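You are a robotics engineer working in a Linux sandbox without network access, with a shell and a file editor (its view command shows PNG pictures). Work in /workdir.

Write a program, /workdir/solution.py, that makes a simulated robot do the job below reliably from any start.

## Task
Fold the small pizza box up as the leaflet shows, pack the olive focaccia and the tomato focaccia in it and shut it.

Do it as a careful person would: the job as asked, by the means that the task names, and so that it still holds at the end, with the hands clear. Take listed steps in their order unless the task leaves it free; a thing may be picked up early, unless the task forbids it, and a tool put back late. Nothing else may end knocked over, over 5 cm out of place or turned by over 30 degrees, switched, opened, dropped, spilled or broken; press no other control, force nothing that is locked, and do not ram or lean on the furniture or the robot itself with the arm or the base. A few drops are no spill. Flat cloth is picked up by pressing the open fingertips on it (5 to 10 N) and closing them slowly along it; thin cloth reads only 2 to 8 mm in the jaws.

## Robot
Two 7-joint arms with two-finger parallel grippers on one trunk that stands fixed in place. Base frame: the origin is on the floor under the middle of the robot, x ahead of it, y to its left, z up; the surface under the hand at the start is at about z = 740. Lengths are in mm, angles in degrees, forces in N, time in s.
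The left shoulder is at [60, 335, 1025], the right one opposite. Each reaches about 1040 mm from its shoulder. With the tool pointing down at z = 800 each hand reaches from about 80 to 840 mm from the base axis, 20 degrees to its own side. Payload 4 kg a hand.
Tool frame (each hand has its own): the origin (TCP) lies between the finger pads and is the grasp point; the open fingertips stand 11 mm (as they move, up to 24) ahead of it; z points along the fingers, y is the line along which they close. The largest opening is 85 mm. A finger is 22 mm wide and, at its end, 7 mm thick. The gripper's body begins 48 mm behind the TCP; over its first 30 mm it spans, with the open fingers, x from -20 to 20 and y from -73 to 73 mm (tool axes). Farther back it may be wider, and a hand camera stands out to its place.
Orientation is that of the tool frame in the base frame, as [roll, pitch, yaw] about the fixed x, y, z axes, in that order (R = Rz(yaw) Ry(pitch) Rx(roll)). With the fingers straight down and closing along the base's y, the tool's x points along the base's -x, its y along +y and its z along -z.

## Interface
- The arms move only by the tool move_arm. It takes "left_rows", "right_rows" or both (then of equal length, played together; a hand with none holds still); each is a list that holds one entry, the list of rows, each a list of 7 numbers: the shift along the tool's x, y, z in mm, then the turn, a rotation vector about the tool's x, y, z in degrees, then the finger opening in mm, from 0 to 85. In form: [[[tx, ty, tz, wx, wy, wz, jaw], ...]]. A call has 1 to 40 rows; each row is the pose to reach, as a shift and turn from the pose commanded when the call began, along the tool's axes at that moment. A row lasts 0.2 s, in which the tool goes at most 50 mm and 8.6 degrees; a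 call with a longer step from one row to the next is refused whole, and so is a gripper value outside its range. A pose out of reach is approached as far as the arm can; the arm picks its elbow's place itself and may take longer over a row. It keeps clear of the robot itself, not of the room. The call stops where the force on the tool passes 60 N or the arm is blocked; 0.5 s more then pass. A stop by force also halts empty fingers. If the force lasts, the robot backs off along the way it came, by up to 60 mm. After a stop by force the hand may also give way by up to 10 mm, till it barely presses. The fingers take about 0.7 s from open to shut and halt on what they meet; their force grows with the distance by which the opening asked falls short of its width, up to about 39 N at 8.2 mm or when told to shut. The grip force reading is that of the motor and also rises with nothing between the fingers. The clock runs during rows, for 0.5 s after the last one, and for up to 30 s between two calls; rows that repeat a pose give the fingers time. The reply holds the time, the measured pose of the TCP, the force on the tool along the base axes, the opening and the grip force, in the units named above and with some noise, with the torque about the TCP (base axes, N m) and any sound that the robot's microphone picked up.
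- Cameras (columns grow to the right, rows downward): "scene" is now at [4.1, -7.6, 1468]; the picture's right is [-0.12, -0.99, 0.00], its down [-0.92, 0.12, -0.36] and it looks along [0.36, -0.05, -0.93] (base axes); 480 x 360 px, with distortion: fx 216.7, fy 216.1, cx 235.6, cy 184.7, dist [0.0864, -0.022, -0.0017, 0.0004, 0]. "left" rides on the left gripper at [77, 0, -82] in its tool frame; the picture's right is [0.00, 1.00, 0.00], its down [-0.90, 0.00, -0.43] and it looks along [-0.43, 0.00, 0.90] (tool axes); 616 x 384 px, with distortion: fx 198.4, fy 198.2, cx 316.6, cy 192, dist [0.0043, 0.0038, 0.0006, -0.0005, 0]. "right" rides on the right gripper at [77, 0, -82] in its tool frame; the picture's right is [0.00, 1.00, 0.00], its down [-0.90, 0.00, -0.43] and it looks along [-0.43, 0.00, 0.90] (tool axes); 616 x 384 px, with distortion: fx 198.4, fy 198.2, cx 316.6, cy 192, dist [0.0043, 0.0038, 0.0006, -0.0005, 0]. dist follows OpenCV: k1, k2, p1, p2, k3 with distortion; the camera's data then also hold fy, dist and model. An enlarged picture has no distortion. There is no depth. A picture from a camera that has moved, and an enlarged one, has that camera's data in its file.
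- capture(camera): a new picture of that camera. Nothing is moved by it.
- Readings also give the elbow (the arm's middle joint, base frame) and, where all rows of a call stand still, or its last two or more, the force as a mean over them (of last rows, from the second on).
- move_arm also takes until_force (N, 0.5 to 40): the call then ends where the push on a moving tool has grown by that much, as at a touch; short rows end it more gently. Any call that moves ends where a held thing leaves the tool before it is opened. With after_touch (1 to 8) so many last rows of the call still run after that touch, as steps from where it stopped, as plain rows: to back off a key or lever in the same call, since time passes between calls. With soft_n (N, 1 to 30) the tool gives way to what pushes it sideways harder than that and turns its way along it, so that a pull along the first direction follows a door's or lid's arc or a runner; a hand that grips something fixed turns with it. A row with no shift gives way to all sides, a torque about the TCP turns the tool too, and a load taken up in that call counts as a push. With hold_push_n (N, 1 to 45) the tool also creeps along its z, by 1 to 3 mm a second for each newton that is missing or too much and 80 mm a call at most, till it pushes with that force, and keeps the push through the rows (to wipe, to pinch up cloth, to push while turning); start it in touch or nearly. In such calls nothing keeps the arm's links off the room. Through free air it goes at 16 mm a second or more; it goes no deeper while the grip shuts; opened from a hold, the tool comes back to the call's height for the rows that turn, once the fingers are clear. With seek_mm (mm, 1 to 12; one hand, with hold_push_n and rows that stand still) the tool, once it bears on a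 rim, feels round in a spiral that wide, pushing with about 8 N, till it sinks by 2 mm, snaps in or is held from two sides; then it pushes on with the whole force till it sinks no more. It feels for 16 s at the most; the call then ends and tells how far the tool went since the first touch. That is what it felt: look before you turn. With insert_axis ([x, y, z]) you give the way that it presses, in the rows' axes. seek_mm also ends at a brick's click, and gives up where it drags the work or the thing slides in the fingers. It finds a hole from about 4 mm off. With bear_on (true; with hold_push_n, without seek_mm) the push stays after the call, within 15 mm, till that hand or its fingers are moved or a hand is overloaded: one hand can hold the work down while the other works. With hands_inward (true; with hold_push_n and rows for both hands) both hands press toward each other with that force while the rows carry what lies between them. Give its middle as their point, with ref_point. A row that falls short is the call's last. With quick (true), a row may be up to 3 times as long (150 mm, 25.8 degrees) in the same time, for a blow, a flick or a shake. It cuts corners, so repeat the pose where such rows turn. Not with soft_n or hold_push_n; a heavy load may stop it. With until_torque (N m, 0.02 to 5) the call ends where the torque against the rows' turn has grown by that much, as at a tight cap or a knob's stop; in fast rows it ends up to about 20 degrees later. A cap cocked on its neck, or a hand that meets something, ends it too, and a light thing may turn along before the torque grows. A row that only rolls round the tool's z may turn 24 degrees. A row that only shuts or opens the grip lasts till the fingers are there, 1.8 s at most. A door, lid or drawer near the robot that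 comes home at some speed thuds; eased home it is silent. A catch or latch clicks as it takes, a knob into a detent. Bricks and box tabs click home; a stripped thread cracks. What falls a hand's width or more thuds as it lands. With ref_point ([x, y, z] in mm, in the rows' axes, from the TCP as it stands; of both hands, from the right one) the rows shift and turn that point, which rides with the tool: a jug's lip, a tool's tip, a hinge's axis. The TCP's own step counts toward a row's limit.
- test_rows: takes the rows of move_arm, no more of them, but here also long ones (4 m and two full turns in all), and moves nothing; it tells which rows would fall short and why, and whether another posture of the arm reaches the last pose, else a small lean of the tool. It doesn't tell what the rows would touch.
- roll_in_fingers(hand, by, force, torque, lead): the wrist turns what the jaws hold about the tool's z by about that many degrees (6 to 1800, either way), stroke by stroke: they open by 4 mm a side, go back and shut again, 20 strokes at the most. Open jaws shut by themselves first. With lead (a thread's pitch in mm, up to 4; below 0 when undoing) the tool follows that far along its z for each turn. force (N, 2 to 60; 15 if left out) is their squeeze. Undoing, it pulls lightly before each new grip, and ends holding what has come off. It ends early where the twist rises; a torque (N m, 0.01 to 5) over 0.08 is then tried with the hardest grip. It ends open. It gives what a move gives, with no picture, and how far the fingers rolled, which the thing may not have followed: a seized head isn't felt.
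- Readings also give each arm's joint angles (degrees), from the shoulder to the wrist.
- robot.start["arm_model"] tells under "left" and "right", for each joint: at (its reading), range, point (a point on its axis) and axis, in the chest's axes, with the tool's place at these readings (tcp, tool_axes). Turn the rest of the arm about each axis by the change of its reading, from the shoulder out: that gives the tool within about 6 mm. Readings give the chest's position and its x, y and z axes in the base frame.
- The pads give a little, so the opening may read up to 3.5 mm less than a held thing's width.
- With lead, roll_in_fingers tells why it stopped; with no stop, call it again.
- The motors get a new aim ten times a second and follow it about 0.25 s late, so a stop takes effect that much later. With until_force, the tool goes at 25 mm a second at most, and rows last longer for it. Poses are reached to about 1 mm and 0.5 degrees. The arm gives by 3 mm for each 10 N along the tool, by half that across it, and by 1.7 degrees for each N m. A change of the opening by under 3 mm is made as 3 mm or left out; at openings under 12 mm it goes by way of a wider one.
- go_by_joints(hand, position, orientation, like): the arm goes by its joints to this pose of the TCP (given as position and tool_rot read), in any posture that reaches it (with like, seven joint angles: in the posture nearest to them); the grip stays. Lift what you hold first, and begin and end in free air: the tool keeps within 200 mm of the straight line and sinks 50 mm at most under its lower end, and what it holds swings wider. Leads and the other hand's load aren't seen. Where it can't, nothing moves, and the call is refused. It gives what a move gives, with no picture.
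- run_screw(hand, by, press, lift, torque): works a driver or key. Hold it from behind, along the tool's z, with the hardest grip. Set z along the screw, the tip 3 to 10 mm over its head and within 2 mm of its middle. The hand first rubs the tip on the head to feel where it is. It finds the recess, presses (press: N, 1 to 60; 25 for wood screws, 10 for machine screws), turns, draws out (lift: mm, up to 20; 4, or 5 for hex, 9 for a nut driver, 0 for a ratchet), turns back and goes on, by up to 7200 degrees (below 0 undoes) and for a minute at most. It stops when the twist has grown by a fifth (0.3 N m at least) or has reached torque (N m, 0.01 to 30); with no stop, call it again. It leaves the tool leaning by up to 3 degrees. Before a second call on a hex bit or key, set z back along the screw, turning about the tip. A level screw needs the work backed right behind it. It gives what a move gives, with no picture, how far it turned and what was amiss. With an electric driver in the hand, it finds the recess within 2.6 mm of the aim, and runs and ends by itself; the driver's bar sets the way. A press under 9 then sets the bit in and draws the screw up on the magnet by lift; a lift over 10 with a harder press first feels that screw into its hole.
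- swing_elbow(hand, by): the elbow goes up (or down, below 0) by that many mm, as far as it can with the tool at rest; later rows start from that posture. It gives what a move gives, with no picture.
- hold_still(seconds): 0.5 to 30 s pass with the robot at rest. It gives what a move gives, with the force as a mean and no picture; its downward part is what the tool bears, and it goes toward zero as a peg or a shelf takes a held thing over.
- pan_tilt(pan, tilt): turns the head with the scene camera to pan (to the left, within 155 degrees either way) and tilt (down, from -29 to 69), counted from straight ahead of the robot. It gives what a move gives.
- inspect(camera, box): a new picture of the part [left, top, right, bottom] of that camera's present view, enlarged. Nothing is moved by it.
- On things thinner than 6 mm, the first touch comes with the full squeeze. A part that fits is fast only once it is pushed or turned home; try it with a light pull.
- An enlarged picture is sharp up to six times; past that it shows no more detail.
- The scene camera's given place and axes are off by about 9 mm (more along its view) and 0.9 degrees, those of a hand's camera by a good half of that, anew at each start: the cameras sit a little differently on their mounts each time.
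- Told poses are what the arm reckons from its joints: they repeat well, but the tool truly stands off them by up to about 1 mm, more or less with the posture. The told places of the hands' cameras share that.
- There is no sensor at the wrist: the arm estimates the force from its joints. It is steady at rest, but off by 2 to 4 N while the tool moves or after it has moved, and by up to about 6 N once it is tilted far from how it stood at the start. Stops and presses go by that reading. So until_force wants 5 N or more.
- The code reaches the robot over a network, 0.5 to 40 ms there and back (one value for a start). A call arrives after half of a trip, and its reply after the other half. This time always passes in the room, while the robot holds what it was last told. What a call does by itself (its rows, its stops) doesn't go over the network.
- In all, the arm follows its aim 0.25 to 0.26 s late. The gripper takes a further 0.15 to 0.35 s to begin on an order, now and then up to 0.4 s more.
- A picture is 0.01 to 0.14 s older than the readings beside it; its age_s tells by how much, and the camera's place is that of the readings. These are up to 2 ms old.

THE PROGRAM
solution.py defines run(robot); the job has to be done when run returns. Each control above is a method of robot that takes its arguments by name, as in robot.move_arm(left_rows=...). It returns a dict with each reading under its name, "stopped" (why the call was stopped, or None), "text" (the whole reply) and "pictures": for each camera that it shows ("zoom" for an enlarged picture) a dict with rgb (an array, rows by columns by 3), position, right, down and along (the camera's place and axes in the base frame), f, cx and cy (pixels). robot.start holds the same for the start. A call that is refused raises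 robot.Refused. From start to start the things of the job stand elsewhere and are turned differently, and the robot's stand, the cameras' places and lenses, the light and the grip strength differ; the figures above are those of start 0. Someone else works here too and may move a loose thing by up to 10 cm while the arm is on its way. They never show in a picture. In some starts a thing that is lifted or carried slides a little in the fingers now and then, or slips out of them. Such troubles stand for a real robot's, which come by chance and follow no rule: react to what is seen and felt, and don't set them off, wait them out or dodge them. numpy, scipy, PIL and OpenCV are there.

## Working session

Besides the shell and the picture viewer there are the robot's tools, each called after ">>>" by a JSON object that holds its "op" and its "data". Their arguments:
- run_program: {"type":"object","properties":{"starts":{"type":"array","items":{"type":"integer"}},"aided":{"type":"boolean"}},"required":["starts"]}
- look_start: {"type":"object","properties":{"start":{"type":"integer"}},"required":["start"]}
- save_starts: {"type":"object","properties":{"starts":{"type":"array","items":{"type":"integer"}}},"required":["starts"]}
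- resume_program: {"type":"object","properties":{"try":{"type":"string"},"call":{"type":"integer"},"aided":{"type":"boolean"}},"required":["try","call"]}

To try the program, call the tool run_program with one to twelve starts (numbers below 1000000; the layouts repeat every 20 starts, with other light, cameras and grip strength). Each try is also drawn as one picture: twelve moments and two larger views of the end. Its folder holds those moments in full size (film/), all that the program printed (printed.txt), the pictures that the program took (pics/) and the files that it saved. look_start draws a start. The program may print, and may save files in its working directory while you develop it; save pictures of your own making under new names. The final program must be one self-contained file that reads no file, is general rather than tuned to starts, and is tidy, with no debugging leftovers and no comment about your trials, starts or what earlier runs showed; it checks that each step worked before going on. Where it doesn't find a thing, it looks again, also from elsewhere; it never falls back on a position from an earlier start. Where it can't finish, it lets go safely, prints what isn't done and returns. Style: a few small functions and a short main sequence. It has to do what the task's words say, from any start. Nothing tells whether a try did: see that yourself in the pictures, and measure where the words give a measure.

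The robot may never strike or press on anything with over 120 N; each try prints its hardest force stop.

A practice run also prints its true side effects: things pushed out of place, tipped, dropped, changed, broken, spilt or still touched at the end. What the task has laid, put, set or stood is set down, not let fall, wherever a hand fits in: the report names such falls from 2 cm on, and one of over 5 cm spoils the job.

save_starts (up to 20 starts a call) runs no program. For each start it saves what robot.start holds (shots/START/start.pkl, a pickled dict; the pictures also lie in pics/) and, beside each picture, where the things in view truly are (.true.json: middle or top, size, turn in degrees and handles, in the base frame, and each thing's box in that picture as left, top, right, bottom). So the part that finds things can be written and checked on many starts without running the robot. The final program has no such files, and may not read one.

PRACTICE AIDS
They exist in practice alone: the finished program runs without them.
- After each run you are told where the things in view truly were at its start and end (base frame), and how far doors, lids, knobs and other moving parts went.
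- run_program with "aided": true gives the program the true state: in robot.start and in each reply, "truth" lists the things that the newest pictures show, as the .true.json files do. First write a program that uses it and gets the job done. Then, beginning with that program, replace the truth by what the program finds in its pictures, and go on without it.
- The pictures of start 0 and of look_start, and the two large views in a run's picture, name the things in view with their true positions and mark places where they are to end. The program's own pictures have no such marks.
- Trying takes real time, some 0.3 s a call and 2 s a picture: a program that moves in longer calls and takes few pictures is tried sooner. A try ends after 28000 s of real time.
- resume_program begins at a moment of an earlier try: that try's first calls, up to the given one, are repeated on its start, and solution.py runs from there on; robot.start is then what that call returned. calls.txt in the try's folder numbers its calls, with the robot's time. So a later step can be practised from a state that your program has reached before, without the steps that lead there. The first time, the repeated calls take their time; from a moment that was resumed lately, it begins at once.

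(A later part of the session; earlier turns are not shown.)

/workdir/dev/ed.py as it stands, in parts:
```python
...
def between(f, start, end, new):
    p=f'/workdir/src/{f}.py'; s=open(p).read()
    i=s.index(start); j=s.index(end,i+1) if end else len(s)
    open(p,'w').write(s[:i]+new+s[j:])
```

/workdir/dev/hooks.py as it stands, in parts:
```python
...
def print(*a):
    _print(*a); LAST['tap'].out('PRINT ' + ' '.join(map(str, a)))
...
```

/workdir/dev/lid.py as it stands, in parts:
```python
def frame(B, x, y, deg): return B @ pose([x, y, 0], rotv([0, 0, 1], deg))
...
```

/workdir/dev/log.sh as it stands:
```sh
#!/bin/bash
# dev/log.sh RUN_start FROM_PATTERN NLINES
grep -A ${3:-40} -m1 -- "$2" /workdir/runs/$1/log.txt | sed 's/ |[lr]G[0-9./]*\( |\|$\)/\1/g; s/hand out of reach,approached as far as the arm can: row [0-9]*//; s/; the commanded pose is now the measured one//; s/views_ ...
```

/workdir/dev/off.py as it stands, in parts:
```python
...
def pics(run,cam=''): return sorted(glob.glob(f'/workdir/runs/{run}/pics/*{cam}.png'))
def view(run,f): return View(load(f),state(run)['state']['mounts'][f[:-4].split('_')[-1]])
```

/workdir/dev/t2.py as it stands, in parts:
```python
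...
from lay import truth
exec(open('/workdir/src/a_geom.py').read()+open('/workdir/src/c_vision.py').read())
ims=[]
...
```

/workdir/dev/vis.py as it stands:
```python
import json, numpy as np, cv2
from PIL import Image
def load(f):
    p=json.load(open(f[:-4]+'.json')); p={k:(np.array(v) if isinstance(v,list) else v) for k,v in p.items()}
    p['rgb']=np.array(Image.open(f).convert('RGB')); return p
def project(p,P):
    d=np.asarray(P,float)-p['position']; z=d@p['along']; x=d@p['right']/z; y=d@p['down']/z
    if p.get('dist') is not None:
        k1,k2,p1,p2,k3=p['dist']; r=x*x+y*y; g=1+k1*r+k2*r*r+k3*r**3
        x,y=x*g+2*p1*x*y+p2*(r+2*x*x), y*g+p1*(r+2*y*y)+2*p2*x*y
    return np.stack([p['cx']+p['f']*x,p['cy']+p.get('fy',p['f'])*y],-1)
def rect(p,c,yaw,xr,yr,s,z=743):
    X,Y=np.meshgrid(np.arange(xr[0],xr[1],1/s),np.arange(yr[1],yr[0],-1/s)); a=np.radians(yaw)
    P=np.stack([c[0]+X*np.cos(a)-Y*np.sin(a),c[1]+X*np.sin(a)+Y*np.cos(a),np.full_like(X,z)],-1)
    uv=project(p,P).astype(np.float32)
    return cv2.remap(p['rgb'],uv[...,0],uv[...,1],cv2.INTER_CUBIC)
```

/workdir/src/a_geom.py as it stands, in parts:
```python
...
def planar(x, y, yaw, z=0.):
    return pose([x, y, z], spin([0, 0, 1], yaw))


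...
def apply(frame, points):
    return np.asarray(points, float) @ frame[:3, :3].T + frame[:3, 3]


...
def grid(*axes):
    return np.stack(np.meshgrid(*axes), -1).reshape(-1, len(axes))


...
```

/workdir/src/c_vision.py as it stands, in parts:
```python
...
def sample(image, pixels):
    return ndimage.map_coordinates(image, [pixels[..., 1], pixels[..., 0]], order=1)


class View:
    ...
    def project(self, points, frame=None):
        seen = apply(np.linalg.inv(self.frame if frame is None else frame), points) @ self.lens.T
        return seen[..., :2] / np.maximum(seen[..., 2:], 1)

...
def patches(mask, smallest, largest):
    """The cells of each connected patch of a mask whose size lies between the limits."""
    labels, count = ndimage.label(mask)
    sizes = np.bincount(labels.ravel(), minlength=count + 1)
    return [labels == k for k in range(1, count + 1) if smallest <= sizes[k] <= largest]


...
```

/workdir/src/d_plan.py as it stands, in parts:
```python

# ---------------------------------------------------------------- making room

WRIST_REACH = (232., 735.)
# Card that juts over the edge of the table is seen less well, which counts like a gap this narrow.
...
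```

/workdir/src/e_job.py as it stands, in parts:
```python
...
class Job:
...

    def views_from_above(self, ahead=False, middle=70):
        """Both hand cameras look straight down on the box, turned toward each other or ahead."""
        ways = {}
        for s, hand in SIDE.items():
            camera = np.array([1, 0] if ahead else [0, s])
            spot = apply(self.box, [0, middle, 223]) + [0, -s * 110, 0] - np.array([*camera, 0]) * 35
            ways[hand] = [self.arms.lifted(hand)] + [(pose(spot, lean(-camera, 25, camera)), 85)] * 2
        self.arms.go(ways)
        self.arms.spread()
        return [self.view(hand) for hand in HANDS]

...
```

View /workdir/runs/048_start35/film.png

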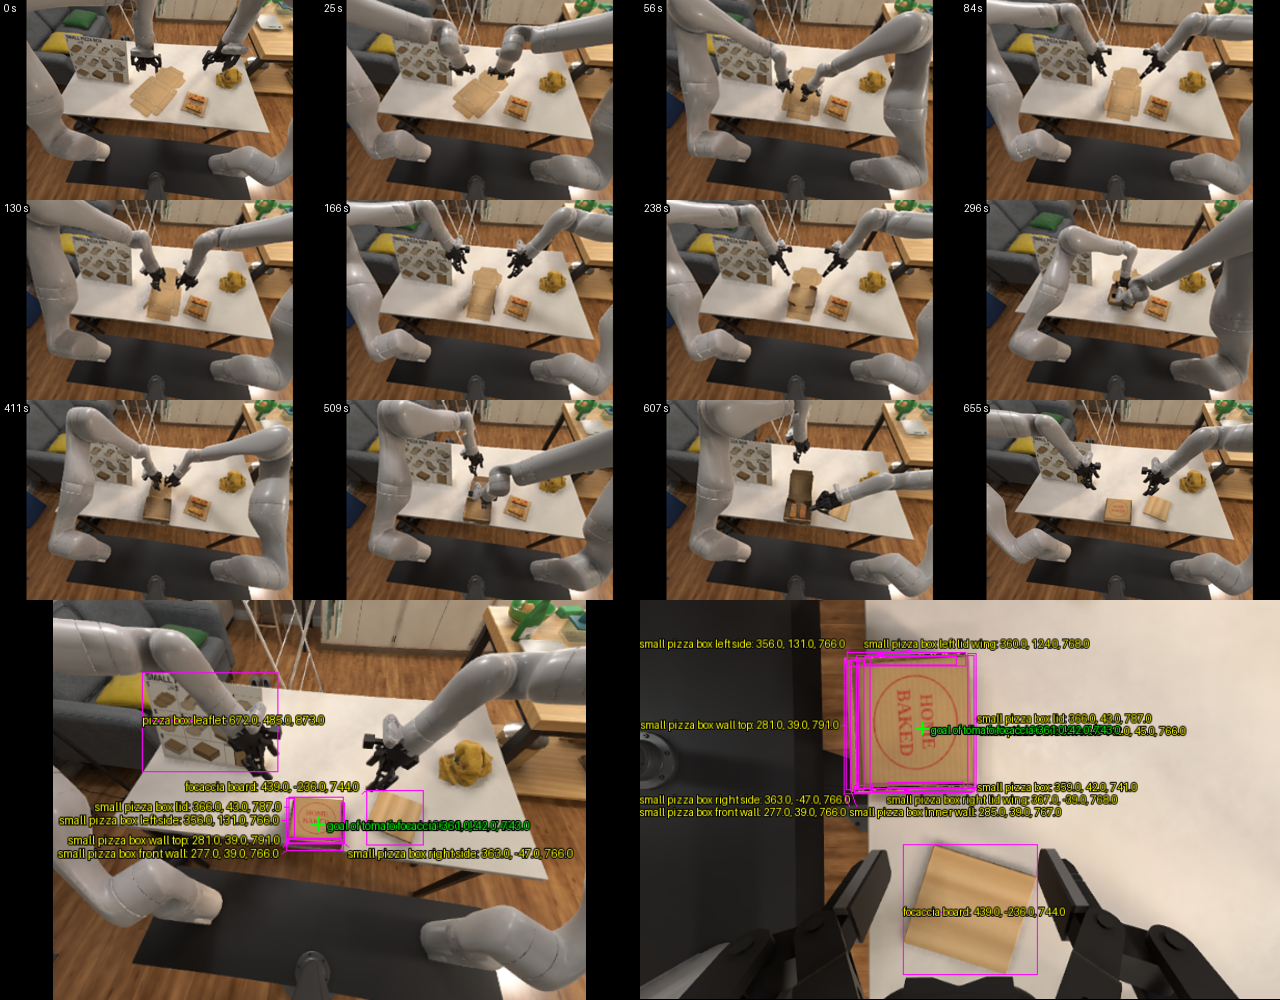

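```bash
cd /workdir; dev/log.sh 048_start21 "## curl_front" 60 200; grep -E "survey|wanted|blank" runs/048_start21/log.txt; echo; dev/log.sh 048_start26 "## curl_front" 34 200; echo;  dev/log.sh 048_start29 "## curl_front" 18 200; grep -E "survey" runs/048_start2[69]/log.txt
```

```text
98 ## curl_front []
99 hold_down:682  E[25,39]
100 press:296 box=(485,106,741,-83) |lF[0,2,15]
101 press:300  |lF[1,3,30]
102 press:300  |lF[0,4,37]
103 crease:784  |lF[1,4,37]
104 crease:785  |lF[1,4,36] |rF[-15,-4,5]
105 crease:786 FW=1 IW=1 box=(488,106,741,-83) WT=1 |lF[0,1,6] TEXT stopped in row 4 (right hand): the held thing left the tool
106 crease:786  |lF[5,5,36]
PRINT curl_front: the edge of the inner wall slipped off the finger
107 let_go:287  |lF[5,5,36]
108 let_go:287 box=(487,106,742,-83)
109 look:666  E[52,57]
113 == look t=225 box=[487.8,107.0,-83.4] err=[-0.9,0.9,-0.4] IW=5/1 share=0.86
114 hold_down:682  E[23,39]
115 press:296 box=(487,106,741,-83) |lF[0,2,16]
116 press:300  |lF[1,3,30]
117 press:300  |lF[0,3,38]
118 crease:784 FW=0 IW=0 WT=0 |lF[0,3,38] |rF[0,-1,3]
119 crease:785 box=(488,106,741,-83) |lF[0,3,38] |rF[-15,-5,4]
120 crease:786 FW=1 IW=1 box=(491,106,741,-83) WT=1 |lF[-1,2,4] TEXT stopped in row 4 (right hand): the held thing left the tool
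121 crease:786  |lF[3,4,40]
PRINT curl_front: the edge of the inner wall slipped off the finger
122 let_go:287 box=(490,106,741,-83) |lF[3,4,40]
123 let_go:287 box=(490,107,742,-83)
124 look:666  E[49,57]
128 == look t=250 box=[490.7,107.2,-83.5] err=[-0.1,0.7,-0.5] IW=6/1 RBE=76/73 share=0.86
129 hold_down:682  E[20,39]
130 press:296 box=(490,107,741,-83) |lF[-3,1,17]
131 press:300  |lF[0,3,27]
132 press:300  |lF[0,3,38]
133 crease:784 FW=0 IW=0 WT=0 |lF[0,3,37] |rF[-1,-2,4]
134 crease:785  |lF[0,3,37] |rF[-17,-5,6]
135 crease:786 FW=1 IW=1 box=(494,107,741,-83) WT=1 |lF[0,2,4] TEXT stopped in row 4 (right hand): the held thing left the tool
136 crease:786  |lF[2,4,42]
PRINT curl_front: the edge of the inner wall slipped off the finger
137 let_go:287  |lF[2,4,42]
138 let_go:287 box=(493,107,742,-83)
139 look:666  E[47,57]
140 spread:227  E[57,57]
143 == look t=277 box=[493.7,107.4,-83.6] err=[-0.3,0.8,-0.6] IW=6/1 share=0.86
144 hold_down:682  E[28,39]
145 press:296 box=(493,107,741,-83) |lF[-2,3,17]
146 press:300  |lF[2,3,29]
147 press:300  |lF[1,3,37]
148 crease:784 FW=0 IW=0 WT=0 |lF[1,3,37] |rF[-1,-2,3]
149 crease:785 box=(494,107,741,-83) |lF[2,3,36] |rF[-16,-4,4]
150 crease:786 FW=3 IW=1 box=(497,107,741,-83) WT=1 |lF[0,3,1] |lG50.4/1 TEXT stopped in row 4 (right hand): the held thing left the tool
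151 crease:786 FW=1 |lF[5,6,40]
PRINT curl_front: the edge of the inner wall slipped off the finger
152 let_go:287 box=(496,107,741,-83) |lF[4,6,40]
153 let_go:287 box=(496,109,742,-83)
154 look:666  E[56,57]
158 == look t=304 box=[496.8,109.3,-83.9] err=[-0.2,0.9,-0.9] IW=5/1 share=0.87
15 == blank t=34 box=[502.7,124.3,-94.1] err=[-0.3,0.7,-1.1]  share=0.86
survey edge=[328.0,0.0,-1.0] leaflet=[585.0,337.0,-105.0] true=[]
17 drag_blank:730  E[51,48]
18 drag_blank:730  |lF[-2,2,10] |rF[0,-2,9]
19 drag_blank:730 box=(486,106,742,-83) E[43,54]
wanted [484.0,104.0,-82.0]

100 ## curl_front []
101 hold_down:682  E[10,53] |lF[0,-1,3]
102 press:296 box=(399,274,741,-87) |lF[-1,-1,25]
103 press:300  |lF[2,0,32]
104 press:300  |lF[2,0,38]
105 crease:784  |lF[2,1,38] |rF[0,1,4]
106 crease:785  |lF[2,1,38] |rF[-13,-4,4]
107 crease:786 FW=2 IW=1 box=(402,274,741,-87) WT=1 |lF[1,-2,6] TEXT stopped in row 4 (right hand): the held thing left the tool
108 crease:786 FW=1 |lF[3,-1,46]
PRINT curl_front: the edge of the inner wall slipped off the finger
109 let_go:287  |lF[3,-1,46] |lG52.4/15 TEXT right  (row 7: the arm would meet the other arm; short by 4.0 mm and 0.0 degrees)
110 let_go:287  |lF[3,-1,46] |lG52.4/15 TEXT right  (row 1: the arm would meet the other arm; short by 9.0 mm and 0.0 degrees)
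111 let_go:287  |lF[3,-1,46] |lG52.4/14 TEXT right  (row 1: the arm would meet the other arm; short by 9.0 mm and 0.0 degrees)
112 let_go:287  |lF[3,-1,46] |lG52.4/15 TEXT right  (row 1: the arm would meet the other arm; short by 9.0 mm and 0.0 degrees)
113 let_go:287 box=(402,273,742,-87)
114 look:666  E[30,62]
118 == look t=236 box=[402.4,273.5,-86.9] err=[-0.5,0.4,0.1] RBE=79/75 share=0.83
119 hold_down:682  E[10,52]
120 press:296 box=(402,274,741,-87) |lF[-2,0,26]
121 press:300  |lF[2,-1,31]
122 press:300  |lF[2,-1,39]
123 crease:784 FW=0 IW=0 WT=0 |lF[2,-1,39] |rF[-1,0,3]
124 crease:785 IW=2 box=(403,274,741,-87) |lF[2,-1,39] |rF[-16,-5,8]
125 crease:786 IW=22 WT=23 |lF[2,-1,38] |rF[-12,-1,3]
126 crease:789 IW=6 WT=7 |lF[2,-1,39]
127 crease:790 IW=24 LFE=75 RFE=75 box=(404,274,741,-87) WT=106 |lF[2,-1,39] |rF[-4,1,4]
128 crease:793 IW=23 LFE=88 RFE=88 WT=128 |lF[2,-1,39] |rF[-3,0,5]
129 crease:795 IW=22 WT=130 |lF[2,-1,39] |rF[-3,0,4]
130 crease:796 IW=12 LFE=74 RFE=74 WT=71 |lF[2,-1,39]
131 look:666 RBE=74 box=(400,274,742,-87) TEXT stopped in row 3 (left hand): the held thing left the tool
132 look:666  E[30,63] |lF[2,-5,0]
133 spread:227  |lF[1,-5,0]
134 spread:227  |lF[1,-5,0]

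115 ## curl_front []
116 hold_down:682  E[31,57]
117 press:296 box=(479,253,741,-102) |lF[-6,2,21]
118 press:300  |lF[1,-1,28]
119 press:300  |lF[-1,0,40]
120 crease:784  |lF[-1,0,40] |rF[-2,0,3]
121 crease:785  |lF[0,0,40] |rF[-12,2,2]
122 crease:786 FW=3 IW=1 box=(481,253,741,-102) WT=1 |lF[-2,0,5] TEXT stopped in row 4 (right hand): the held thing left the tool
123 crease:786 FW=5 IW=14 box=(482,253,741,-102) WT=14 |lF[2,-1,38] |rF[-13,1,2]
124 crease:789 FW=0 IW=0 WT=0 |lF[2,0,38]
125 crease:790 box=(482,254,741,-102) |lF[2,0,38]
126 crease:793  |lF[2,0,38]
127 crease:795  |lF[2,0,38]
128 crease:796  |lF[2,0,38]
129 look:666 box=(478,255,742,-102) |lF[1,0,-3] |rF[-1,3,-1] TEXT stopped in row 3 (left hand): the held thing left the tool
130 look:666  E[60,70]
131 spread:227  E[41,69]
134 == look t=283 box=[477.5,254.0,-101.2] err=[1.1,-0.3,0.8] IW=5/0 LBE=76/73 share=0.81
runs/048_start26/log.txt:survey edge=[224.0,0.0,0.0] leaflet=[525.0,466.0,-93.0] true=[[531.0,462.0,-91.0]]
runs/048_start29/log.txt:survey edge=[324.0,0.0,0.0] leaflet=[682.0,387.0,-84.0] true=[[673.0,384.0,-85.0]]
```

```bash
cd /workdir; grep -A75 "## curl_front" runs/048_start36/log.txt | sed 's/; the commanded pose is now the measured one//; s/views_from_above/look/' | grep -vE '^[0-9]+ [a-z_]+:[0-9]+ *$' | cut -c1-190
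```

```text
148 ## curl_front []
149 hold_down:682  E[72,57]
150 press:296 box=(443,316,741,-101) |lF[-2,2,21] |lG51.9/6
151 press:300 box=(442,316,741,-101) |lF[2,1,32] |lG53.8/10
152 press:300  |lF[2,0,36] |lG55.4/13
153 crease:784  |lF[2,0,36] |lG55.8/13 |rF[-2,2,5]
154 crease:785  |lF[2,0,36] |lG55.8/13 |rF[-10,4,4] |rG53.0/5
155 crease:786 IW=17 box=(443,316,741,-101) WT=24 |lF[3,0,36] |lG55.8/13 |rF[-12,2,5] |rG53.4/6
156 crease:789 IW=3 WT=7 |lF[2,0,36] |lG55.8/13
157 crease:790 FW=2 IW=13 LFE=74 WT=113 |lF[2,0,36] |lG55.8/13 |rF[-6,3,3] |rG35.1/2
158 crease:793 FW=0 LFE=87 RFE=87 WT=134 |lF[3,0,36] |lG55.8/12 |rF[-6,2,4] |rG35.1/2
159 crease:795 IW=12 WT=136 |lF[2,0,36] |lG55.8/13 |rF[-6,2,4] |rG35.1/2
160 crease:796 FW=1 IW=6 LFE=73 RFE=74 WT=75 |lF[2,0,36] |lG55.8/13
161 look:666 box=(440,316,742,-101) TEXT stopped in row 2 (left hand): the held thing left the tool
162 look:666  E[109,65] |lF[0,1,-4]
163 spread:227  E[67,65]
166 == look t=321 box=[440.3,316.3,-100.5] err=[-0.3,0.3,0.5] LFE=69/73 IW=82/6 share=0.98
166 ## fold_front []
167 hold_down:682  E[33,43]
168 press:296 box=(440,316,741,-101) |lF[-2,1,20] |lG51.5/4
169 press:300  |lF[3,1,28] |lG52.3/9
170 press:300  |lF[2,1,36] |lG55.8/11
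171 raise_front:844  |lF[2,1,36] |lG55.8/12
172 raise_front:845 WT=82 |lF[2,1,36] |lG55.8/12 |rF[-5,1,0]
173 raise_front:847 FW=34 WT=94 |lF[1,2,37] |lG55.8/12 |rF[-6,2,-1]
174 raise_front:847 FW=48 IW=7 LFE=104 LS=82 RFE=106 RS=81 WT=105 |lF[2,1,36] |lG55.8/12 |rF[-7,1,7] |rG85.4/1
175 double_front:859 FW=38 IW=8 LFE=95 LS=84 RFE=96 RS=84 WT=109 |lF[2,1,36] |lG55.8/12 |rF[0,4,3]
176 double_front:859 FW=26 LFE=88 LS=88 RFE=90 RS=87 WT=114 |lF[1,1,38] |lG56.2/12 |rF[-1,4,5] |rG41.0/1
177 double_front:859 FW=19 IW=10 LFE=98 LS=89 RFE=98 RS=88 WT=128 |lF[0,1,37] |lG54.2/12 |rF[-2,3,4] |rG34.3/1
178 double_front:859 FW=14 LFE=99 LS=86 RFE=99 RS=85 WT=136 E[31,52] |lF[0,1,36] |lG55.0/12 |rF[-4,3,6] |rG32.4/2
179 double_front:865 FW=2 IW=11 LS=85 WT=153 E[31,60] |lF[0,1,36] |lG56.2/12 |rF[-2,2,7] |rG32.0/1
180 double_front:865 FW=0 LFE=98 LS=84 RFE=98 RS=84 WT=152 |lF[0,2,36] |lG56.6/12 |rF[1,2,3] |rG22.6/1
181 double_front:865 LFE=96 LS=83 RFE=95 RS=79 WT=150 |lF[1,1,38] |lG56.2/13 |rF[4,-1,8] |rG16.0/14
182 double_front:865 LS=82 RS=78 |lF[-2,1,37] |lG55.4/12 |rF[0,-5,11] |rG15.6/13
183 double_front:865  E[31,51] |lF[0,0,36] |lG56.2/13 |rF[-1,-5,15] |rG14.8/14
184 double_front:865 RFE=96 |lF[-2,0,38] |lG55.0/12 |rF[1,-4,14] |rG16.4/17
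185 double_front:865 LFE=97 RS=79 WT=151 |lF[2,2,36] |lG56.2/13 |rF[1,-2,16] |rG12.9/18
PRINT fold_front: the inner wall does not close on the ears
186 let_go:287 FW=14 IW=6 LFE=73 RFE=74 RS=77 WT=89 |lF[0,0,36] |lG56.2/12
187 let_go:287 box=(440,316,742,-101)
188 look:666  E[65,63] |lF[0,1,-3]
189 spread:227  E[35,63]
192 == look t=365 box=[439.9,315.4,-100.5] err=[0.6,-0.0,0.5] RFE=90/74 LFE=90/73 IW=90/6 share=0.64
193 hold_down:682  E[11,40]
194 press:296 box=(440,316,741,-101) |lF[-4,1,21] |lG52.3/5
195 press:300  |lF[1,2,29] |lG53.4/9
196 press:300  |lF[-1,2,36] |lG55.8/12
197 raise_front:844  |lF[-1,2,36] |lG56.2/12
198 raise_front:845  |lF[-1,2,36] |lG56.2/12
199 raise_front:847 FW=46 LFE=76 LS=78 RFE=75 |lF[0,2,36] |lG56.2/12 |rF[-3,4,-4]
200 raise_front:847 FW=87 IW=4 LFE=107 RFE=108 RS=78 WT=69 |lF[0,2,36] |lG56.2/12 |rF[-3,4,2]
201 double_front:859 FW=86 LFE=99 LS=81 RFE=99 RS=80 WT=68 E[11,-11] |lF[-2,0,34] |lG55.8/12 |rF[0,3,1]
202 double_front:859 FW=79 IW=8 LFE=90 LS=88 RFE=91 RS=88 WT=91 |lF[-2,0,34] |lG56.2/12
203 double_front:859 IW=24 LFE=89 LS=90 RFE=89 RS=90 WT=87 E[11,3] |lF[-2,0,34] |lG55.8/12 |rF[-3,-2,11] |rG36.3/8
204 double_front:859 FW=88 IW=40 LFE=90 RFE=90 WT=97 |lF[-2,1,7] |rF[0,1,4] TEXT stopped in row 3 (right hand): the held thing left the tool
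205 double_front:859 IW=44 |lF[-2,-2,38] |lG58.5/15 |rF[3,1,4] |rG33.1/1
206 double_front:865 FW=89 IW=61 WT=98 E[11,18] |lF[-2,-1,38] |lG58.5/14 |rF[3,-1,6] |rG33.9/5
207 double_front:865 IW=63 WT=96 |lF[-3,-2,39] |lG58.5/15 |rF[8,2,0] |rG32.8/16
208 double_front:865 IW=71 WT=90 |lF[-3,-2,39] |lG58.5/15 |rF[9,2,0] |rG30.8/16
209 double_front:865 IW=78 LS=89 RS=89 WT=86 |lF[-3,-2,39] |lG58.5/15 |rF[8,1,2] |rG25.4/16
210 double_front:865 IW=82 WT=84 E[11,9] |lF[-3,-2,39] |lG58.5/15 |rF[8,2,3] |rG20.3/18
211 double_front:865 IW=84 WT=82 |lF[-3,-1,39] |lG58.5/15 |rF[8,2,3] |rG19.5/16
212 double_front:865  |lF[-3,-1,39] |lG58.5/15 |rF[6,0,5] |rG19.5/16
PRINT fold_front: the inner wall does not close on the ears
213 let_go:287  |lF[-2,-2,38] |lG58.5/15
214 let_go:287 FW=85 IW=44 LFE=89 RFE=89 box=(440,315,742,-101) WT=80
215 look:666  E[33,19]
217 spread:227  E[35,69]
219 == look t=416 box=[440.1,314.5,-100.3] err=[0.5,0.1,0.7] RBE=80/76 LBE=77/74 IW=90/44 WT=90/80 share=0.99
221 carry_tray:740  E[35,84] TEXT right hand out of reach,approached as far as the arm can: row 6 (row 6: joint 4 at its end (1 is at the shoulder); short by 10.0 mm and 1.0 degrees)
222 carry_tray:740 FW=88 IW=52 LFE=90 RFE=90 box=(439,316,742,-101) WT=90 E[35,74]
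223 carry_tray:741 FW=89 IW=64 LBE=73 LS=90 RS=90 box=(438,316,741,-100) WT=95 |rG17.9/20
224 carry_tray:742 IW=65 box=(370,289,742,-98) |rG17.9/20
```

```bash
cd /workdir; cat > dev/front.py <<'E'
import sys,re,glob
for d in sys.argv[1:]:
    st={}; print('==',d)
    for l in open(f'/workdir/runs/{d}/log.txt'):
        if '==' not in l:
            for k,v in re.findall(r' ([A-Z]+)=(-?\d+)',l): st[k]=int(v)
        m=re.match(r'(\d+) (raise_front|double_front|lock_front):(\d+)',l)
        if 'PRINT' in l and 'front' in l: print('\n',l.strip()[:70])
        if m:
            g=re.search(r'rG([\d.]+)/(\d+)',l); f=re.search(r'rF\[(-?\d+),(-?\d+),(-?\d+)',l)
            key=m[2][0]+m[3]
            if m[2][0]=='l': continue
            print(f"{m[2][0]}{st.get('FW',0)}/{st.get('WT',0)}/{st.get('IW',0)}"+(f" g{float(g[1]):.0f}:{g[2]}" if g else '')+(f" z{f[3]}" if f and abs(int(f[3]))>4 else '')+('!' if 'stopped' in l else ''),end='; ')
    print()
E
python3 dev/front.py 048_start{22,24,26,29,30,32,35,37} 047_start{16,0,13}
```

```text
== 048_start22
r0/3/82; r0/3/84; r41/6/89 z7; r89/2/80; d87/2/78 g45:1; d87/2/84 g42:4 z11; d89/1/98 g38:11 z20; d90/9/114 g31:2!; d90/19/117 g33:2 z10; d90/36/118 g34:7 z6; d90/38/125 g28:17!; d90/45/124 g25:8; d91/57/122 g17:20; d91/58/121 g12:22; d90/59/121 g9:16; d90/58/120 g11:20; d90/59/120 g9:16; 
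== 048_start24
r0/5/81; r0/5/81; r42/6/81 g86:1; r87/4/78; d85/4/78; d84/3/89 g42:6 z8; d88/8/113!; d88/8/116 g35:3; d90/14/127 g33:1; d90/26/127 g33:2; d90/32/127 g31:18; d90/34/126 g29:19; d91/43/126 g19:18; d91/58/122 g9:25; d90/57/121 g11:26; d90/59/121 g9:26; 
== 048_start26

 PRINT curl_front: the edge of the inner wall slipped off the finger
r0/71/12; r0/77/12; r41/77/12; r89/64/10 g86:2 z5; d86/62/10; d78/85/15; d80/79/38 g36:7 z10; d88/97/45!; d88/97/45 g31:2; d89/98/61 g32:5 z9; d90/77/89 g25:14; d90/74/106 g15:24; d90/74/107 g11:40 z7; d90/74/106 g9:35 z9; d90/74/106 g10:39 z9; d90/77/103 g9:34 z8; 
== 048_start29
r0/10/73; r0/10/75 g85:1; r46/12/73 g85:2; r88/10/73; d86/10/73 g45:2; d84/12/86 g41:3; d88/15/108!; d88/15/110 g35:2; d90/19/121; d90/31/125 g33:3; d90/41/125 g28:18; d91/56/123 g18:20; d91/58/121 g12:25; d90/59/120 g9:24; d90/58/120 g11:26; d90/59/120 g9:24; 
== 048_start30
r0/5/80; r0/5/80 g86:1; r42/7/80 g86:2; r87/5/79; d85/5/78; d82/5/90 g38:2!; d82/6/91 g42:4 z8; d85/7/110 g37:5 z8; d90/12/135 g32:1; d90/26/132 g33:3; d90/31/131 g28:16; d91/41/128 g23:15; d91/53/125 g13:21; d91/58/122 g9:22; d90/57/121 g12:21; d90/58/121 g10:22; 
== 048_start32
r0/1/81; r0/1/83; r41/4/88 z8; r89/1/81; d86/1/81; d85/2/93!; d85/2/95 g40:2 z6; d90/6/119!; d89/5/119 g35:2; d90/12/123 g33:2 z8; d90/31/125 g32:6 z6; d90/47/124 g24:8 z-7; d91/56/123 g16:27; d91/58/121 g11:38; d91/58/121 g9:32; d90/58/121 g10:37; d90/59/120 g9:33; 
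== 048_start35
r0/1/82; r0/1/83; r39/3/85 z7; r87/1/82; d85/1/81 g44:1; d84/2/96!; d84/3/97; d87/5/118 g35:2; d90/9/131 g32:2 z5; d90/23/128 g34:5 z6; d90/32/128 g29:25 z-6; d91/48/126 g19:25 z-5; d91/57/122 g11:30; d91/58/121 g9:25 z-5; d90/58/121 g11:30; d90/59/121 g9:26; 
== 048_start37
r0/6/79; r0/7/90; r42/9/91; r90/5/76; d89/5/75 g44:1; d81/6/88!; d81/6/90 g41:3; d84/8/108 g36:7 z7; d89/11/131 g32:1!; d90/12/134; d90/23/133 g32:2; d90/32/131 g28:16; d90/35/130 g26:17; d91/41/128 g20:15; d91/52/124 g12:11; d90/55/122 g11:21; d91/58/121 g10:20; 
== 047_start16
r0/74/8; r0/80/8; r36/83/8; r80/79/5 g87:2 z6; d80/70/5; d77/83/10 g42:2 z7; d78/94/12 g36:3 z14; d79/88/24 g36:6 z25; d88/96/56 z9; d89/97/62 g34:8 z8; d89/97/62 g34:8 z7; d88/96/57 g34:8 z9; d88/96/52 g34:8 z10; d88/96/48 g34:8 z14; d88/97/53 g34:8 z14; d89/97/62 g38:4 z8; d89/97/62 g38:3 z6; d89/97/63 g38:2 z6; d89/96/63 g37:5 z5; d89/96/63 g35:5 z7; d89/96/62 g35:3 z8; d89/96/63 g36:6 z11; d89/97/63 g39:3 z10; d89/96/63 g38:2 z5; d89/96/63 g38:6 z7; d89/96/63 g36:6 z7; d89/96/61 g35:3 z6; d89/96/61 g35:3 z7; d89/96/63 g36:5 z10; 
 PRINT fold_front: the inner wall does not close on the ears
r49/74/36; r49/74/36; r51/73/36; r90/65/34; d87/65/34; d80/69/34; d84/73/53; d88/87/56 g32:2; d89/96/63 g34:3 z5; d90/78/88 g27:14; d90/78/102 g17:14 z6; d90/79/101 g12:23; d90/80/100 g9:18 z5; d90/80/99 g12:23 z5; d90/82/99 g9:18 z5; 
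== 047_start0
r0/3/80; r0/3/87; r40/6/89 g86:1 z8; r88/3/82; d87/3/81 g45:1; d84/4/91 g40:1 z5; d87/6/110!; d88/6/116 g35:3; d90/12/128 z5; d90/25/127 g34:5; d90/34/127 g30:30; d91/50/125 g20:24; d91/57/122 g12:36; d91/58/122 g9:29; d90/57/121 g11:34; d90/59/121 g9:28; r61/37/84 g86:2 z5; r51/37/81; r52/37/81; r90/36/78 g85:1; d87/36/78 g44:2; d80/36/78; d83/38/90 g34:2; d86/43/101 g32:1; d89/49/111 g32:1; d90/49/123 g22:2; d91/58/121 g16:22; d91/59/121 g11:34; d90/59/120 g9:28; d90/58/120 g11:33; d90/59/120 g9:29; 
== 047_start13
r0/4/79; r0/4/80 g86:2; r39/6/82 g86:1 z8; r86/4/79; d85/4/78 g44:1; d84/5/88 g41:3 z9; d88/4/97 g36:7 z18; d89/9/122 z5!; d90/13/126 g33:2 z6; d90/27/127 g33:3; d90/34/126 g30:21; d91/49/125 g20:23; d91/57/122 g12:31; d91/58/121 g9:25; d90/58/121 g11:29; d90/59/121 g9:25; 
```

```bash
cd /workdir; sed -n '/^281 /,/^316 /p' runs/048_start37/log.txt | grep -E "foc|PRINT|tomat|==" | cut -c1-160; ls runs/048_start37/pics | grep png | tail -32 | tr '\n' ' '
```

```text
281 foc [[491.5,-97.5,123.7]]
282 loose_focaccias:982  E[44,14] |lF[-2,-2,-4]
283 foc [[500.8,-95.3,123.7]]
285 foc [[506.0,-94.2,123.7]]
287 foc []
PRINT Packing: the focaccia is not where it was seen
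294 == look t=561 box=[395.9,151.3,-90.0] err=[-0.3,-0.1,-0.0] BW=34/40 L=9/4 LF=41/47 LBE=91/95 LLW=95/100 RLW=95/99 share=0.85
295 foc [[399.8,183.1,93.2]]
296 foc [[491.5,-96.8,124.6]]
297 loose_focaccias:982  E[43,14] |lF[-2,-3,-1] |rF[1,-1,-4]
298 foc [[500.8,-95.1,123.7]]
300 foc []
PRINT Packing: the focaccia is not where it was seen
307 == look t=575 box=[395.9,151.3,-90.0] err=[-0.3,-0.1,-0.0] BW=34/40 L=9/4 LF=41/47 LBE=91/95 LLW=95/100 RLW=95/99 share=0.86
308 foc [[400.5,183.2,92.7]]
309 foc [[491.4,-97.0,124.6]]
310 loose_focaccias:982  E[42,14] |lF[-2,-2,-3] |rF[0,0,-5]
311 foc [[501.6,-94.7,123.7]]
313 foc [[506.1,-94.4,123.7]]
315 pick:1004 tomat=(507,-95,758,124) |lF[-1,-2,-3] |rG43.2/1
316 place:1018 tomat=(507,-95,788,124) |lF[-2,-2,-3] |rF[2,2,-3] |rG42.9/2
298_left.png 299_right.png 300_right.png 302_scene.png 304_right.png 306_right.png 311_right.png 319_left.png 320_right.png 321_right.png 322_scene.png 324_right.png 326_right.png 328_right.png 334_left.png 335_right.png 336_right.png 337_scene.png 339_right.png 341_right.png 347_left.png 348_right.png 349_right.png 350_scene.png 352_right.png 354_right.png 359_right.png 367_left.png 368_right.png 369_right.png 401_left.png 402_right.png 
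```

```bash
cd /workdir; cat dev/off.py; cat > /tmp/t.py <<'E'
exec(open('dev/off.py').read())
import json
from PIL import Image
out=[]
for n in ('326','328','341','354'):
    im=np.array(Image.open(f'runs/048_start37/pics/{n}_right.png').convert('RGB'))
    out.append(im[60:384,130:500])
Image.fromarray(np.vstack([np.hstack(out[:2]),np.hstack(out[2:])])).save('/tmp/m.png')
E
python3 /tmp/t.py
```

```text
import sys,glob,pickle,json,time; sys.path.insert(0,'/workdir/dev')
from vis import load
from lay import truth
exec(''.join(open(f).read() for f in sorted(glob.glob('/workdir/src/*.py'))))
np.set_printoptions(precision=1,suppress=True,linewidth=200)
def state(run,n=None):
    fs=sorted(glob.glob(f'/workdir/runs/{run}/state_*.pkl'),key=lambda f:int(f.split('_')[-1][:-4]))
    return pickle.load(open(fs[0] if n is None else f'/workdir/runs/{run}/state_{n}.pkl','rb'))
def pics(run,cam=''): return sorted(glob.glob(f'/workdir/runs/{run}/pics/*{cam}.png'))
def view(run,f): return View(load(f),state(run)['state']['mounts'][f[:-4].split('_')[-1]])
```

View /tmp/m.png

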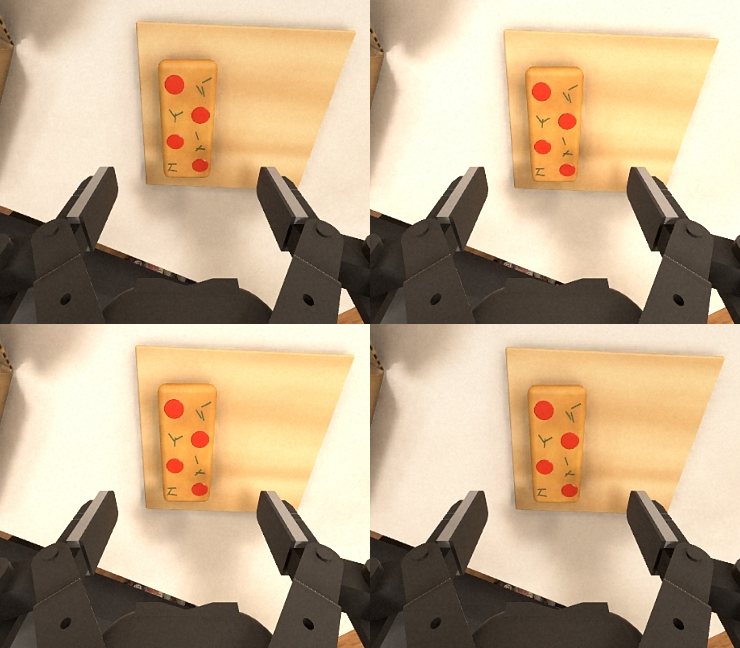

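```bash
cd /workdir; cat > /tmp/t.py <<'E'
exec(open('dev/off.py').read())
run='048_start37'
for n in ('326','328','341','354'):
    f=f'runs/{run}/pics/{n}_right.png'; v=view(run,f); rgb=load(f)['rgb']
    F=planar(507,-95,124,768)
    foc=v.project(apply(F,grid(np.arange(-20,21,2),np.arange(-50,51,2),[0])))
    bd=v.project(apply(F,grid(np.arange(-100,-35,3),np.arange(-50,51,3),[-19])))
    print(n,'white',np.median(rgb[rgb[...,2]>=np.percentile(rgb[...,2],80)],axis=0),'foc brown',np.percentile(sample(v.brown,foc),[5,25,50]).round(2).tolist(),'board',np.percentile(sample(v.brown,bd),[50,95,100]).round(2).tolist(),'red',np.percentile(sample(v.red/v.brown,foc),[50]).round(2).tolist(),np.percentile(sample(v.red/v.brown,bd),[50]).round(2).tolist(), 'light',np.percentile(sample(v.light,foc),[50]).round(2).tolist(),np.percentile(sample(v.light,bd),[50]).round(2).tolist())
E
python3 /tmp/t.py; ls dev; cat dev/looks.py
```

```text
326 white [247. 232. 212.] foc brown [0.88, 0.98, 1.01] board [0.45, 0.55, 0.63] red [0.34] [0.34] light [0.92] [1.0]
328 white [255. 255. 236.] foc brown [0.92, 1.03, 1.08] board [0.45, 0.62, 0.71] red [0.37] [0.31] light [0.98] [1.0]
341 white [255. 254. 232.] foc brown [0.92, 1.02, 1.07] board [0.45, 0.59, 0.69] red [0.38] [0.33] light [0.97] [1.0]
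354 white [248. 233. 213.] foc brown [0.87, 0.98, 1.02] board [0.45, 0.56, 0.63] red [0.34] [0.34] light [0.92] [1.0]
build.sh
e1.py
e10.py
e11.py
e12.py
e13.py
e2.py
e3.py
e4.py
e5.py
e6.py
e7.py
e8.py
e9.py
ed.py
front.py
hooks.py
kin.py
lay.py
lib.py
lid.py
lid_040.py
lid_old.py
log.sh
looks.py
m1.py
m2.py
m3.py
m4.py
m5.py
m6.py
mk.sh
mont.py
off.py
p.sh
steps.py
t1.py
t2.py
t3.py
t4.py
t4.sh
vis.py
x1.py
# offline set of looks: list of dicts(run,n,step,files,before(state),after(state),true box,true folds)
import re,os
def short(n): return ''.join(w[0] for w in n.split()).upper()
NAMES={short(n):n for n in PANELS if n!='base'}
def looks(run):
    caps=[int(l.split()[0]) for l in open(f'/workdir/runs/{run}/calls.txt') if l.split()[-1]=='capture']
    shot=dict(zip(caps,[f for f in pics(run) if not os.path.basename(f).startswith('000')]))
    out=[]; true={}; step=''; prev=None; k=0; nview=0; tb=None
    for l in open(f'/workdir/runs/{run}/log.txt'):
        w=l.split()
        if len(w)<2: continue
        if w[1]=='##': step=' '.join(w[2:]); continue
        if w[1]=='==':
            n=int(w[0])
            if w[2]=='look' and n-1 in shot:
                st=state(run,n)['state']; e=re.search(r'err=\[(.*?)\]',l)
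                e=np.array(e[1].split(','),float) if e else np.zeros(3)
                T=st['box']@np.linalg.inv(planar(*e))
                out.append(dict(run=run,n=n,step=step,files=(shot[n-1],shot[n]),before=state(run,prev)['state'],after=st,box=T,folds=dict(true),views=nview))
                k+=max(1,nview//2)
            prev=n; nview=0; continue
        if w[1].startswith('spread'): nview+=1
        for a,v in re.findall(r' ([A-Z]+)=(-?\d+)(?= |$)',l.rstrip()):
            if a in NAMES: true[NAMES[a]]=int(v)
    return out/tmp/t.py:8: RuntimeWarning: divide by zero encountered in divide
  print(n,'white',np.median(rgb[rgb[...,2]>=np.percentile(rgb[...,2],80)],axis=0),'foc brown',np.percentile(sample(v.brown,foc),[5,25,50]).round(2).tolist(),'board',np.percentile(sample(v.brown,bd),[50,95,100]).round(2).tolist(),'red',np.percentile(sample(v.red/v.brown,foc),[50]).round(2).tolist(),np.percentile(sample(v.red/v.brown,bd),[50]).round(2).tolist(), 'light',np.percentile(sample(v.light,foc),[50]).round(2).tolist(),np.percentile(sample(v.light,bd),[50]).round(2).tolist())
```

```bash
cd /workdir; cat > dev/t5.py <<'E'
exec(open('dev/off.py').read())
import re,os,inspect
src=open('src/c_vision.py').read()
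def items(run):
    caps=[int(l.split()[0]) for l in open(f'/workdir/runs/{run}/calls.txt') if l.split()[-1]=='capture']
    shot=dict(zip(caps,[f for f in pics(run) if not os.path.basename(f).startswith('000')]))
    T={}
    for l in open(f'runs/{run}/log.txt'):
        for k,v in re.findall(r'(olive|tomat)=\((.*?)\)',l): T[k]=[float(x) for x in v.split(',')]
        w=l.split()
        if len(w)>1 and w[1]=='foc' and int(w[0]) in shot: yield shot[int(w[0])],dict(T),l
def at_level(view, top, around, reach, level):
    steps = np.arange(-reach, reach, 1.5)
    points = np.dstack(np.broadcast_arrays(around[0] + steps[:, None], around[1] + steps, top))
    brown, light, red = (sample(image, view.project(points)) for image in (view.brown, view.light, view.red))
    crust = ndimage.binary_opening(ndimage.binary_fill_holes((brown > level) & (light > .38)), np.ones((7, 7)))
    found = []
    for patch in patches(crust, 1400, 3800):
        middle, size, turn = cv2.minAreaRect(np.float32(points[patch][:, :2]))
        oblong = 36 < min(size) < 70 and 92 < max(size) < 135 and patch.sum() * 1.5 ** 2 > .8 * np.prod(size)
        if oblong and np.median(red[patch] / brown[patch].clip(.1)) > .28: found.append((middle,sorted(size)))
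    return found
levels=[.56,.62,.68,.74,.8,.86,.92]
print(levels)
for run in sys.argv[1:]:
    res={}
    for f,T,l in items(run):
        v=view(run,f); cam=f[:-4].split('_')[-1]
        for k,t in T.items():
            p=v.project(np.array(t[:3])); H,W=v.brown.shape
            if not(40<p[0]<W-40 and 40<p[1]<H*(.68 if cam!='scene' else .95)): continue
            ok=[any(np.hypot(*(np.array(m)-t[:2]))<(14 if cam=='scene' else 10) for m,s in at_level(v,t[2]+9.5,t,100,L)) for L in levels]
            res.setdefault(cam+('_in' if t[2]<754 else '_held' if t[2]>780 else ''),[]).append(ok)
    print(run,' | '.join(f"{c} {len(r)}:{''.join('%x'%min(15,x) for x in np.sum(r,0))} any{np.sum(np.any(r,1))}" for c,r in sorted(res.items())))
E
python3 dev/t5.py 048_start{22,24,26,29,30,32,35,37} 047_start{0,6,7,13,15,16} 045_start{3,7} 2>&1 | grep -v Warn
```

```text
[0.56, 0.62, 0.68, 0.74, 0.8, 0.86, 0.92]
048_start22 right 6:6555420 any6 | right_held 2:2222221 any2 | right_in 5:5555550 any5 | scene 3:2332000 any3 | scene_in 1:1000000 any1
048_start24 right 6:3456653 any6 | right_held 2:1111111 any1 | right_in 5:5555551 any5 | scene 3:3333200 any3 | scene_in 1:1000000 any1
048_start26 right 9:9999961 any9 | right_held 2:2222220 any2 | right_in 5:5555510 any5 | scene 3:3332000 any3 | scene_in 1:1000000 any1
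048_start29 right 16:fffeeb1 any16 | right_held 2:1122221 any2 | right_in 4:4444441 any4 | scene 7:7730000 any7 | scene_in 1:1100000 any1
048_start30 right 11:bbbbb95 any11 | right_held 2:2222221 any2 | right_in 9:6777721 any7 | scene 4:4444300 any4 | scene_in 2:2200000 any2
048_start32 right 6:4666652 any6 | right_held 2:1112210 any2 | right_in 4:4444420 any4 | scene 3:3331000 any3 | scene_in 1:1100000 any1
048_start35 right 6:6666640 any6 | right_held 2:2222222 any2 | right_in 5:5555520 any5 | scene 3:3333200 any3 | scene_in 1:1000000 any1
048_start37 right 11:569bba6 any11 | right_held 2:2222222 any2 | right_in 9:9999992 any9 | scene 5:0332000 any3 | scene_in 3:3000000 any3
047_start0 right 6:6666410 any6 | right_held 2:2222220 any2 | right_in 5:5555510 any5 | scene 3:3333100 any3 | scene_in 1:1000000 any1
047_start6 right 7:5777653 any7 | right_held 2:2222222 any2 | right_in 5:5555521 any5 | scene 3:3332000 any3 | scene_in 1:1000000 any1
047_start7 right 7:5777753 any7 | right_held 2:2222200 any2 | right_in 4:4444441 any4 | scene 3:3332000 any3 | scene_in 1:1000000 any1
047_start13 right 6:5666530 any6 | right_held 2:2222220 any2 | right_in 5:5555520 any5 | scene 3:3333200 any3 | scene_in 1:1000000 any1
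047_start15 right 6:6666621 any6 | right_held 2:2222222 any2 | right_in 5:5555522 any5 | scene 3:3333200 any3 | scene_in 1:1000000 any1
047_start16 right 8:4588863 any8 | right_held 2:0011111 any1 | right_in 5:4444440 any4 | scene 3:3330000 any3 | scene_in 1:1000000 any1
045_start3 right 10:7889731 any9 | right_held 2:2222220 any2 | right_in 6:5555640 any6 | scene 3:2333100 any3 | scene_in 1:1000000 any1
045_start7 right 7:5777753 any7 | right_held 2:2222220 any2 | right_in 4:4444430 any4 | scene 3:3332000 any3 | scene_in 1:1000000 any1
```

```bash
cd /workdir; cat dev/ed.py; cat > /tmp/e.py <<'E'
exec(open('dev/ed.py').read())
# focaccia finder: several shades
between('src/c_vision.py','    crust = ndimage.binary_opening','\n\n# ---------------------------------------------------------------- making room' if False else '    return found\n','''    found = []
    for shade in (.7, .8, .6):
        crust = ndimage.binary_opening(ndimage.binary_fill_holes((brown > shade) & (light > .38)), np.ones((7, 7)))
        for patch in patches(crust, 1400, 3800):
            middle, size, turn = cv2.minAreaRect(np.float32(points[patch][:, :2]))
            oblong = 36 < min(size) < 70 and 92 < max(size) < 135 and patch.sum() * 1.5 ** 2 > .8 * np.prod(size)
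            new = all(np.linalg.norm(frame[:2, 3] - middle) > 30 for _, frame in found)
            if oblong and new and np.median(red[patch] / brown[patch].clip(.1)) > .28:
                found.append((np.percentile(red[patch], 95), planar(*middle, turn + 90 * (size[0] > size[1]), top)))
''')
E
python3 /tmp/e.py; tail -22 src/c_vision.py
```

```text
def sub(f, old, new):
    p=f'/workdir/src/{f}.py'; s=open(p).read()
    assert s.count(old)==1,(f,old[:40],s.count(old))
    open(p,'w').write(s.replace(old,new))
def between(f, start, end, new):
    p=f'/workdir/src/{f}.py'; s=open(p).read()
    i=s.index(start); j=s.index(end,i+1) if end else len(s)
    open(p,'w').write(s[:i]+new+s[j:])
    """The frame at the middle of the lower edge of the leaflet, which leans back by 27 degrees, or None."""
    places = grid(np.arange(160, 600, 8) + edge[0, 3], np.arange(-700, 900, 8), np.arange(-123, -56, 3))
    ink = np.clip(view.brown, 0, .6) * ndimage.gaussian_filter(view.light > .15, 1, output=float)
    drawn, plain = (sample(ink, view.project(carried(places, [(u, w * sin(27), w * cos(27)) for u, w in spots]))).mean(-1)
                    for spots in (DRAWN, PLAIN))
    best = np.argmax(drawn - 1.5 * plain)
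    return planar(*places[best], TABLE) if drawn[best] - 1.5 * plain[best] > .17 else None


def find_focaccias(view, top, around, reach):
    """Frames (Y lengthwise) of the focaccias near a point whose tops lie at that height, the reddest last."""
    steps = np.arange(-reach, reach, 1.5)
    points = np.dstack(np.broadcast_arrays(around[0] + steps[:, None], around[1] + steps, top))
    brown, light, red = (sample(image, view.project(points)) for image in (view.brown, view.light, view.red))
    crust = ndimage.binary_opening(ndimage.binary_fill_holes((brown > .68) & (light > .38)), np.ones((7, 7)))
    found = []
    for patch in sorted(patches(crust, 1400, 3800), key=lambda patch: np.percentile(red[patch], 95)):
        middle, size, turn = cv2.minAreaRect(np.float32(points[patch][:, :2]))
        oblong = 36 < min(size) < 70 and 92 < max(size) < 135 and patch.sum() * 1.5 ** 2 > .8 * np.prod(size)
        if oblong and np.median(red[patch] / brown[patch].clip(.1)) > .28:
            found.append(planar(*middle, turn if size[0] < size[1] else turn + 90, top))
    return foundTraceback (most recent call last):
  File "/tmp/e.py", line 3, in <module>
    between('src/c_vision.py','    crust = ndimage.binary_opening','\n\n# ---------------------------------------------------------------- making room' if False else '    return found\n','''    found = []
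    ~~~~~~~^^^^^^^^^^^^^^^^^^^^^^^^^^^^^^^^^^^^^^^^^^^^^^^^^^^^^^^^^^^^^^^^^^^^^^^^^^^^^^^^^^^^^^^^^^^^^^^^^^^^^^^^^^^^^^^^^^^^^^^^^^^^^^^^^^^^^^^^^^^^^^^^^^^^^^^^^^^^^^^^^^^^^^^^^^^^^^^^^^^^^^^^^^^^^^^^^
        for shade in (.7, .8, .6):
        ^^^^^^^^^^^^^^^^^^^^^^^^^^
    ...<6 lines>...
                    found.append((np.percentile(red[patch], 95), planar(*middle, turn + 90 * (size[0] > size[1]), top)))
                    ^^^^^^^^^^^^^^^^^^^^^^^^^^^^^^^^^^^^^^^^^^^^^^^^^^^^^^^^^^^^^^^^^^^^^^^^^^^^^^^^^^^^^^^^^^^^^^^^^^^^
    ''')
    ^^^^
  File "<string>", line 6, in between
FileNotFoundError: [Errno 2] No such file or directory: '/workdir/src/src/c_vision.py.py'
```

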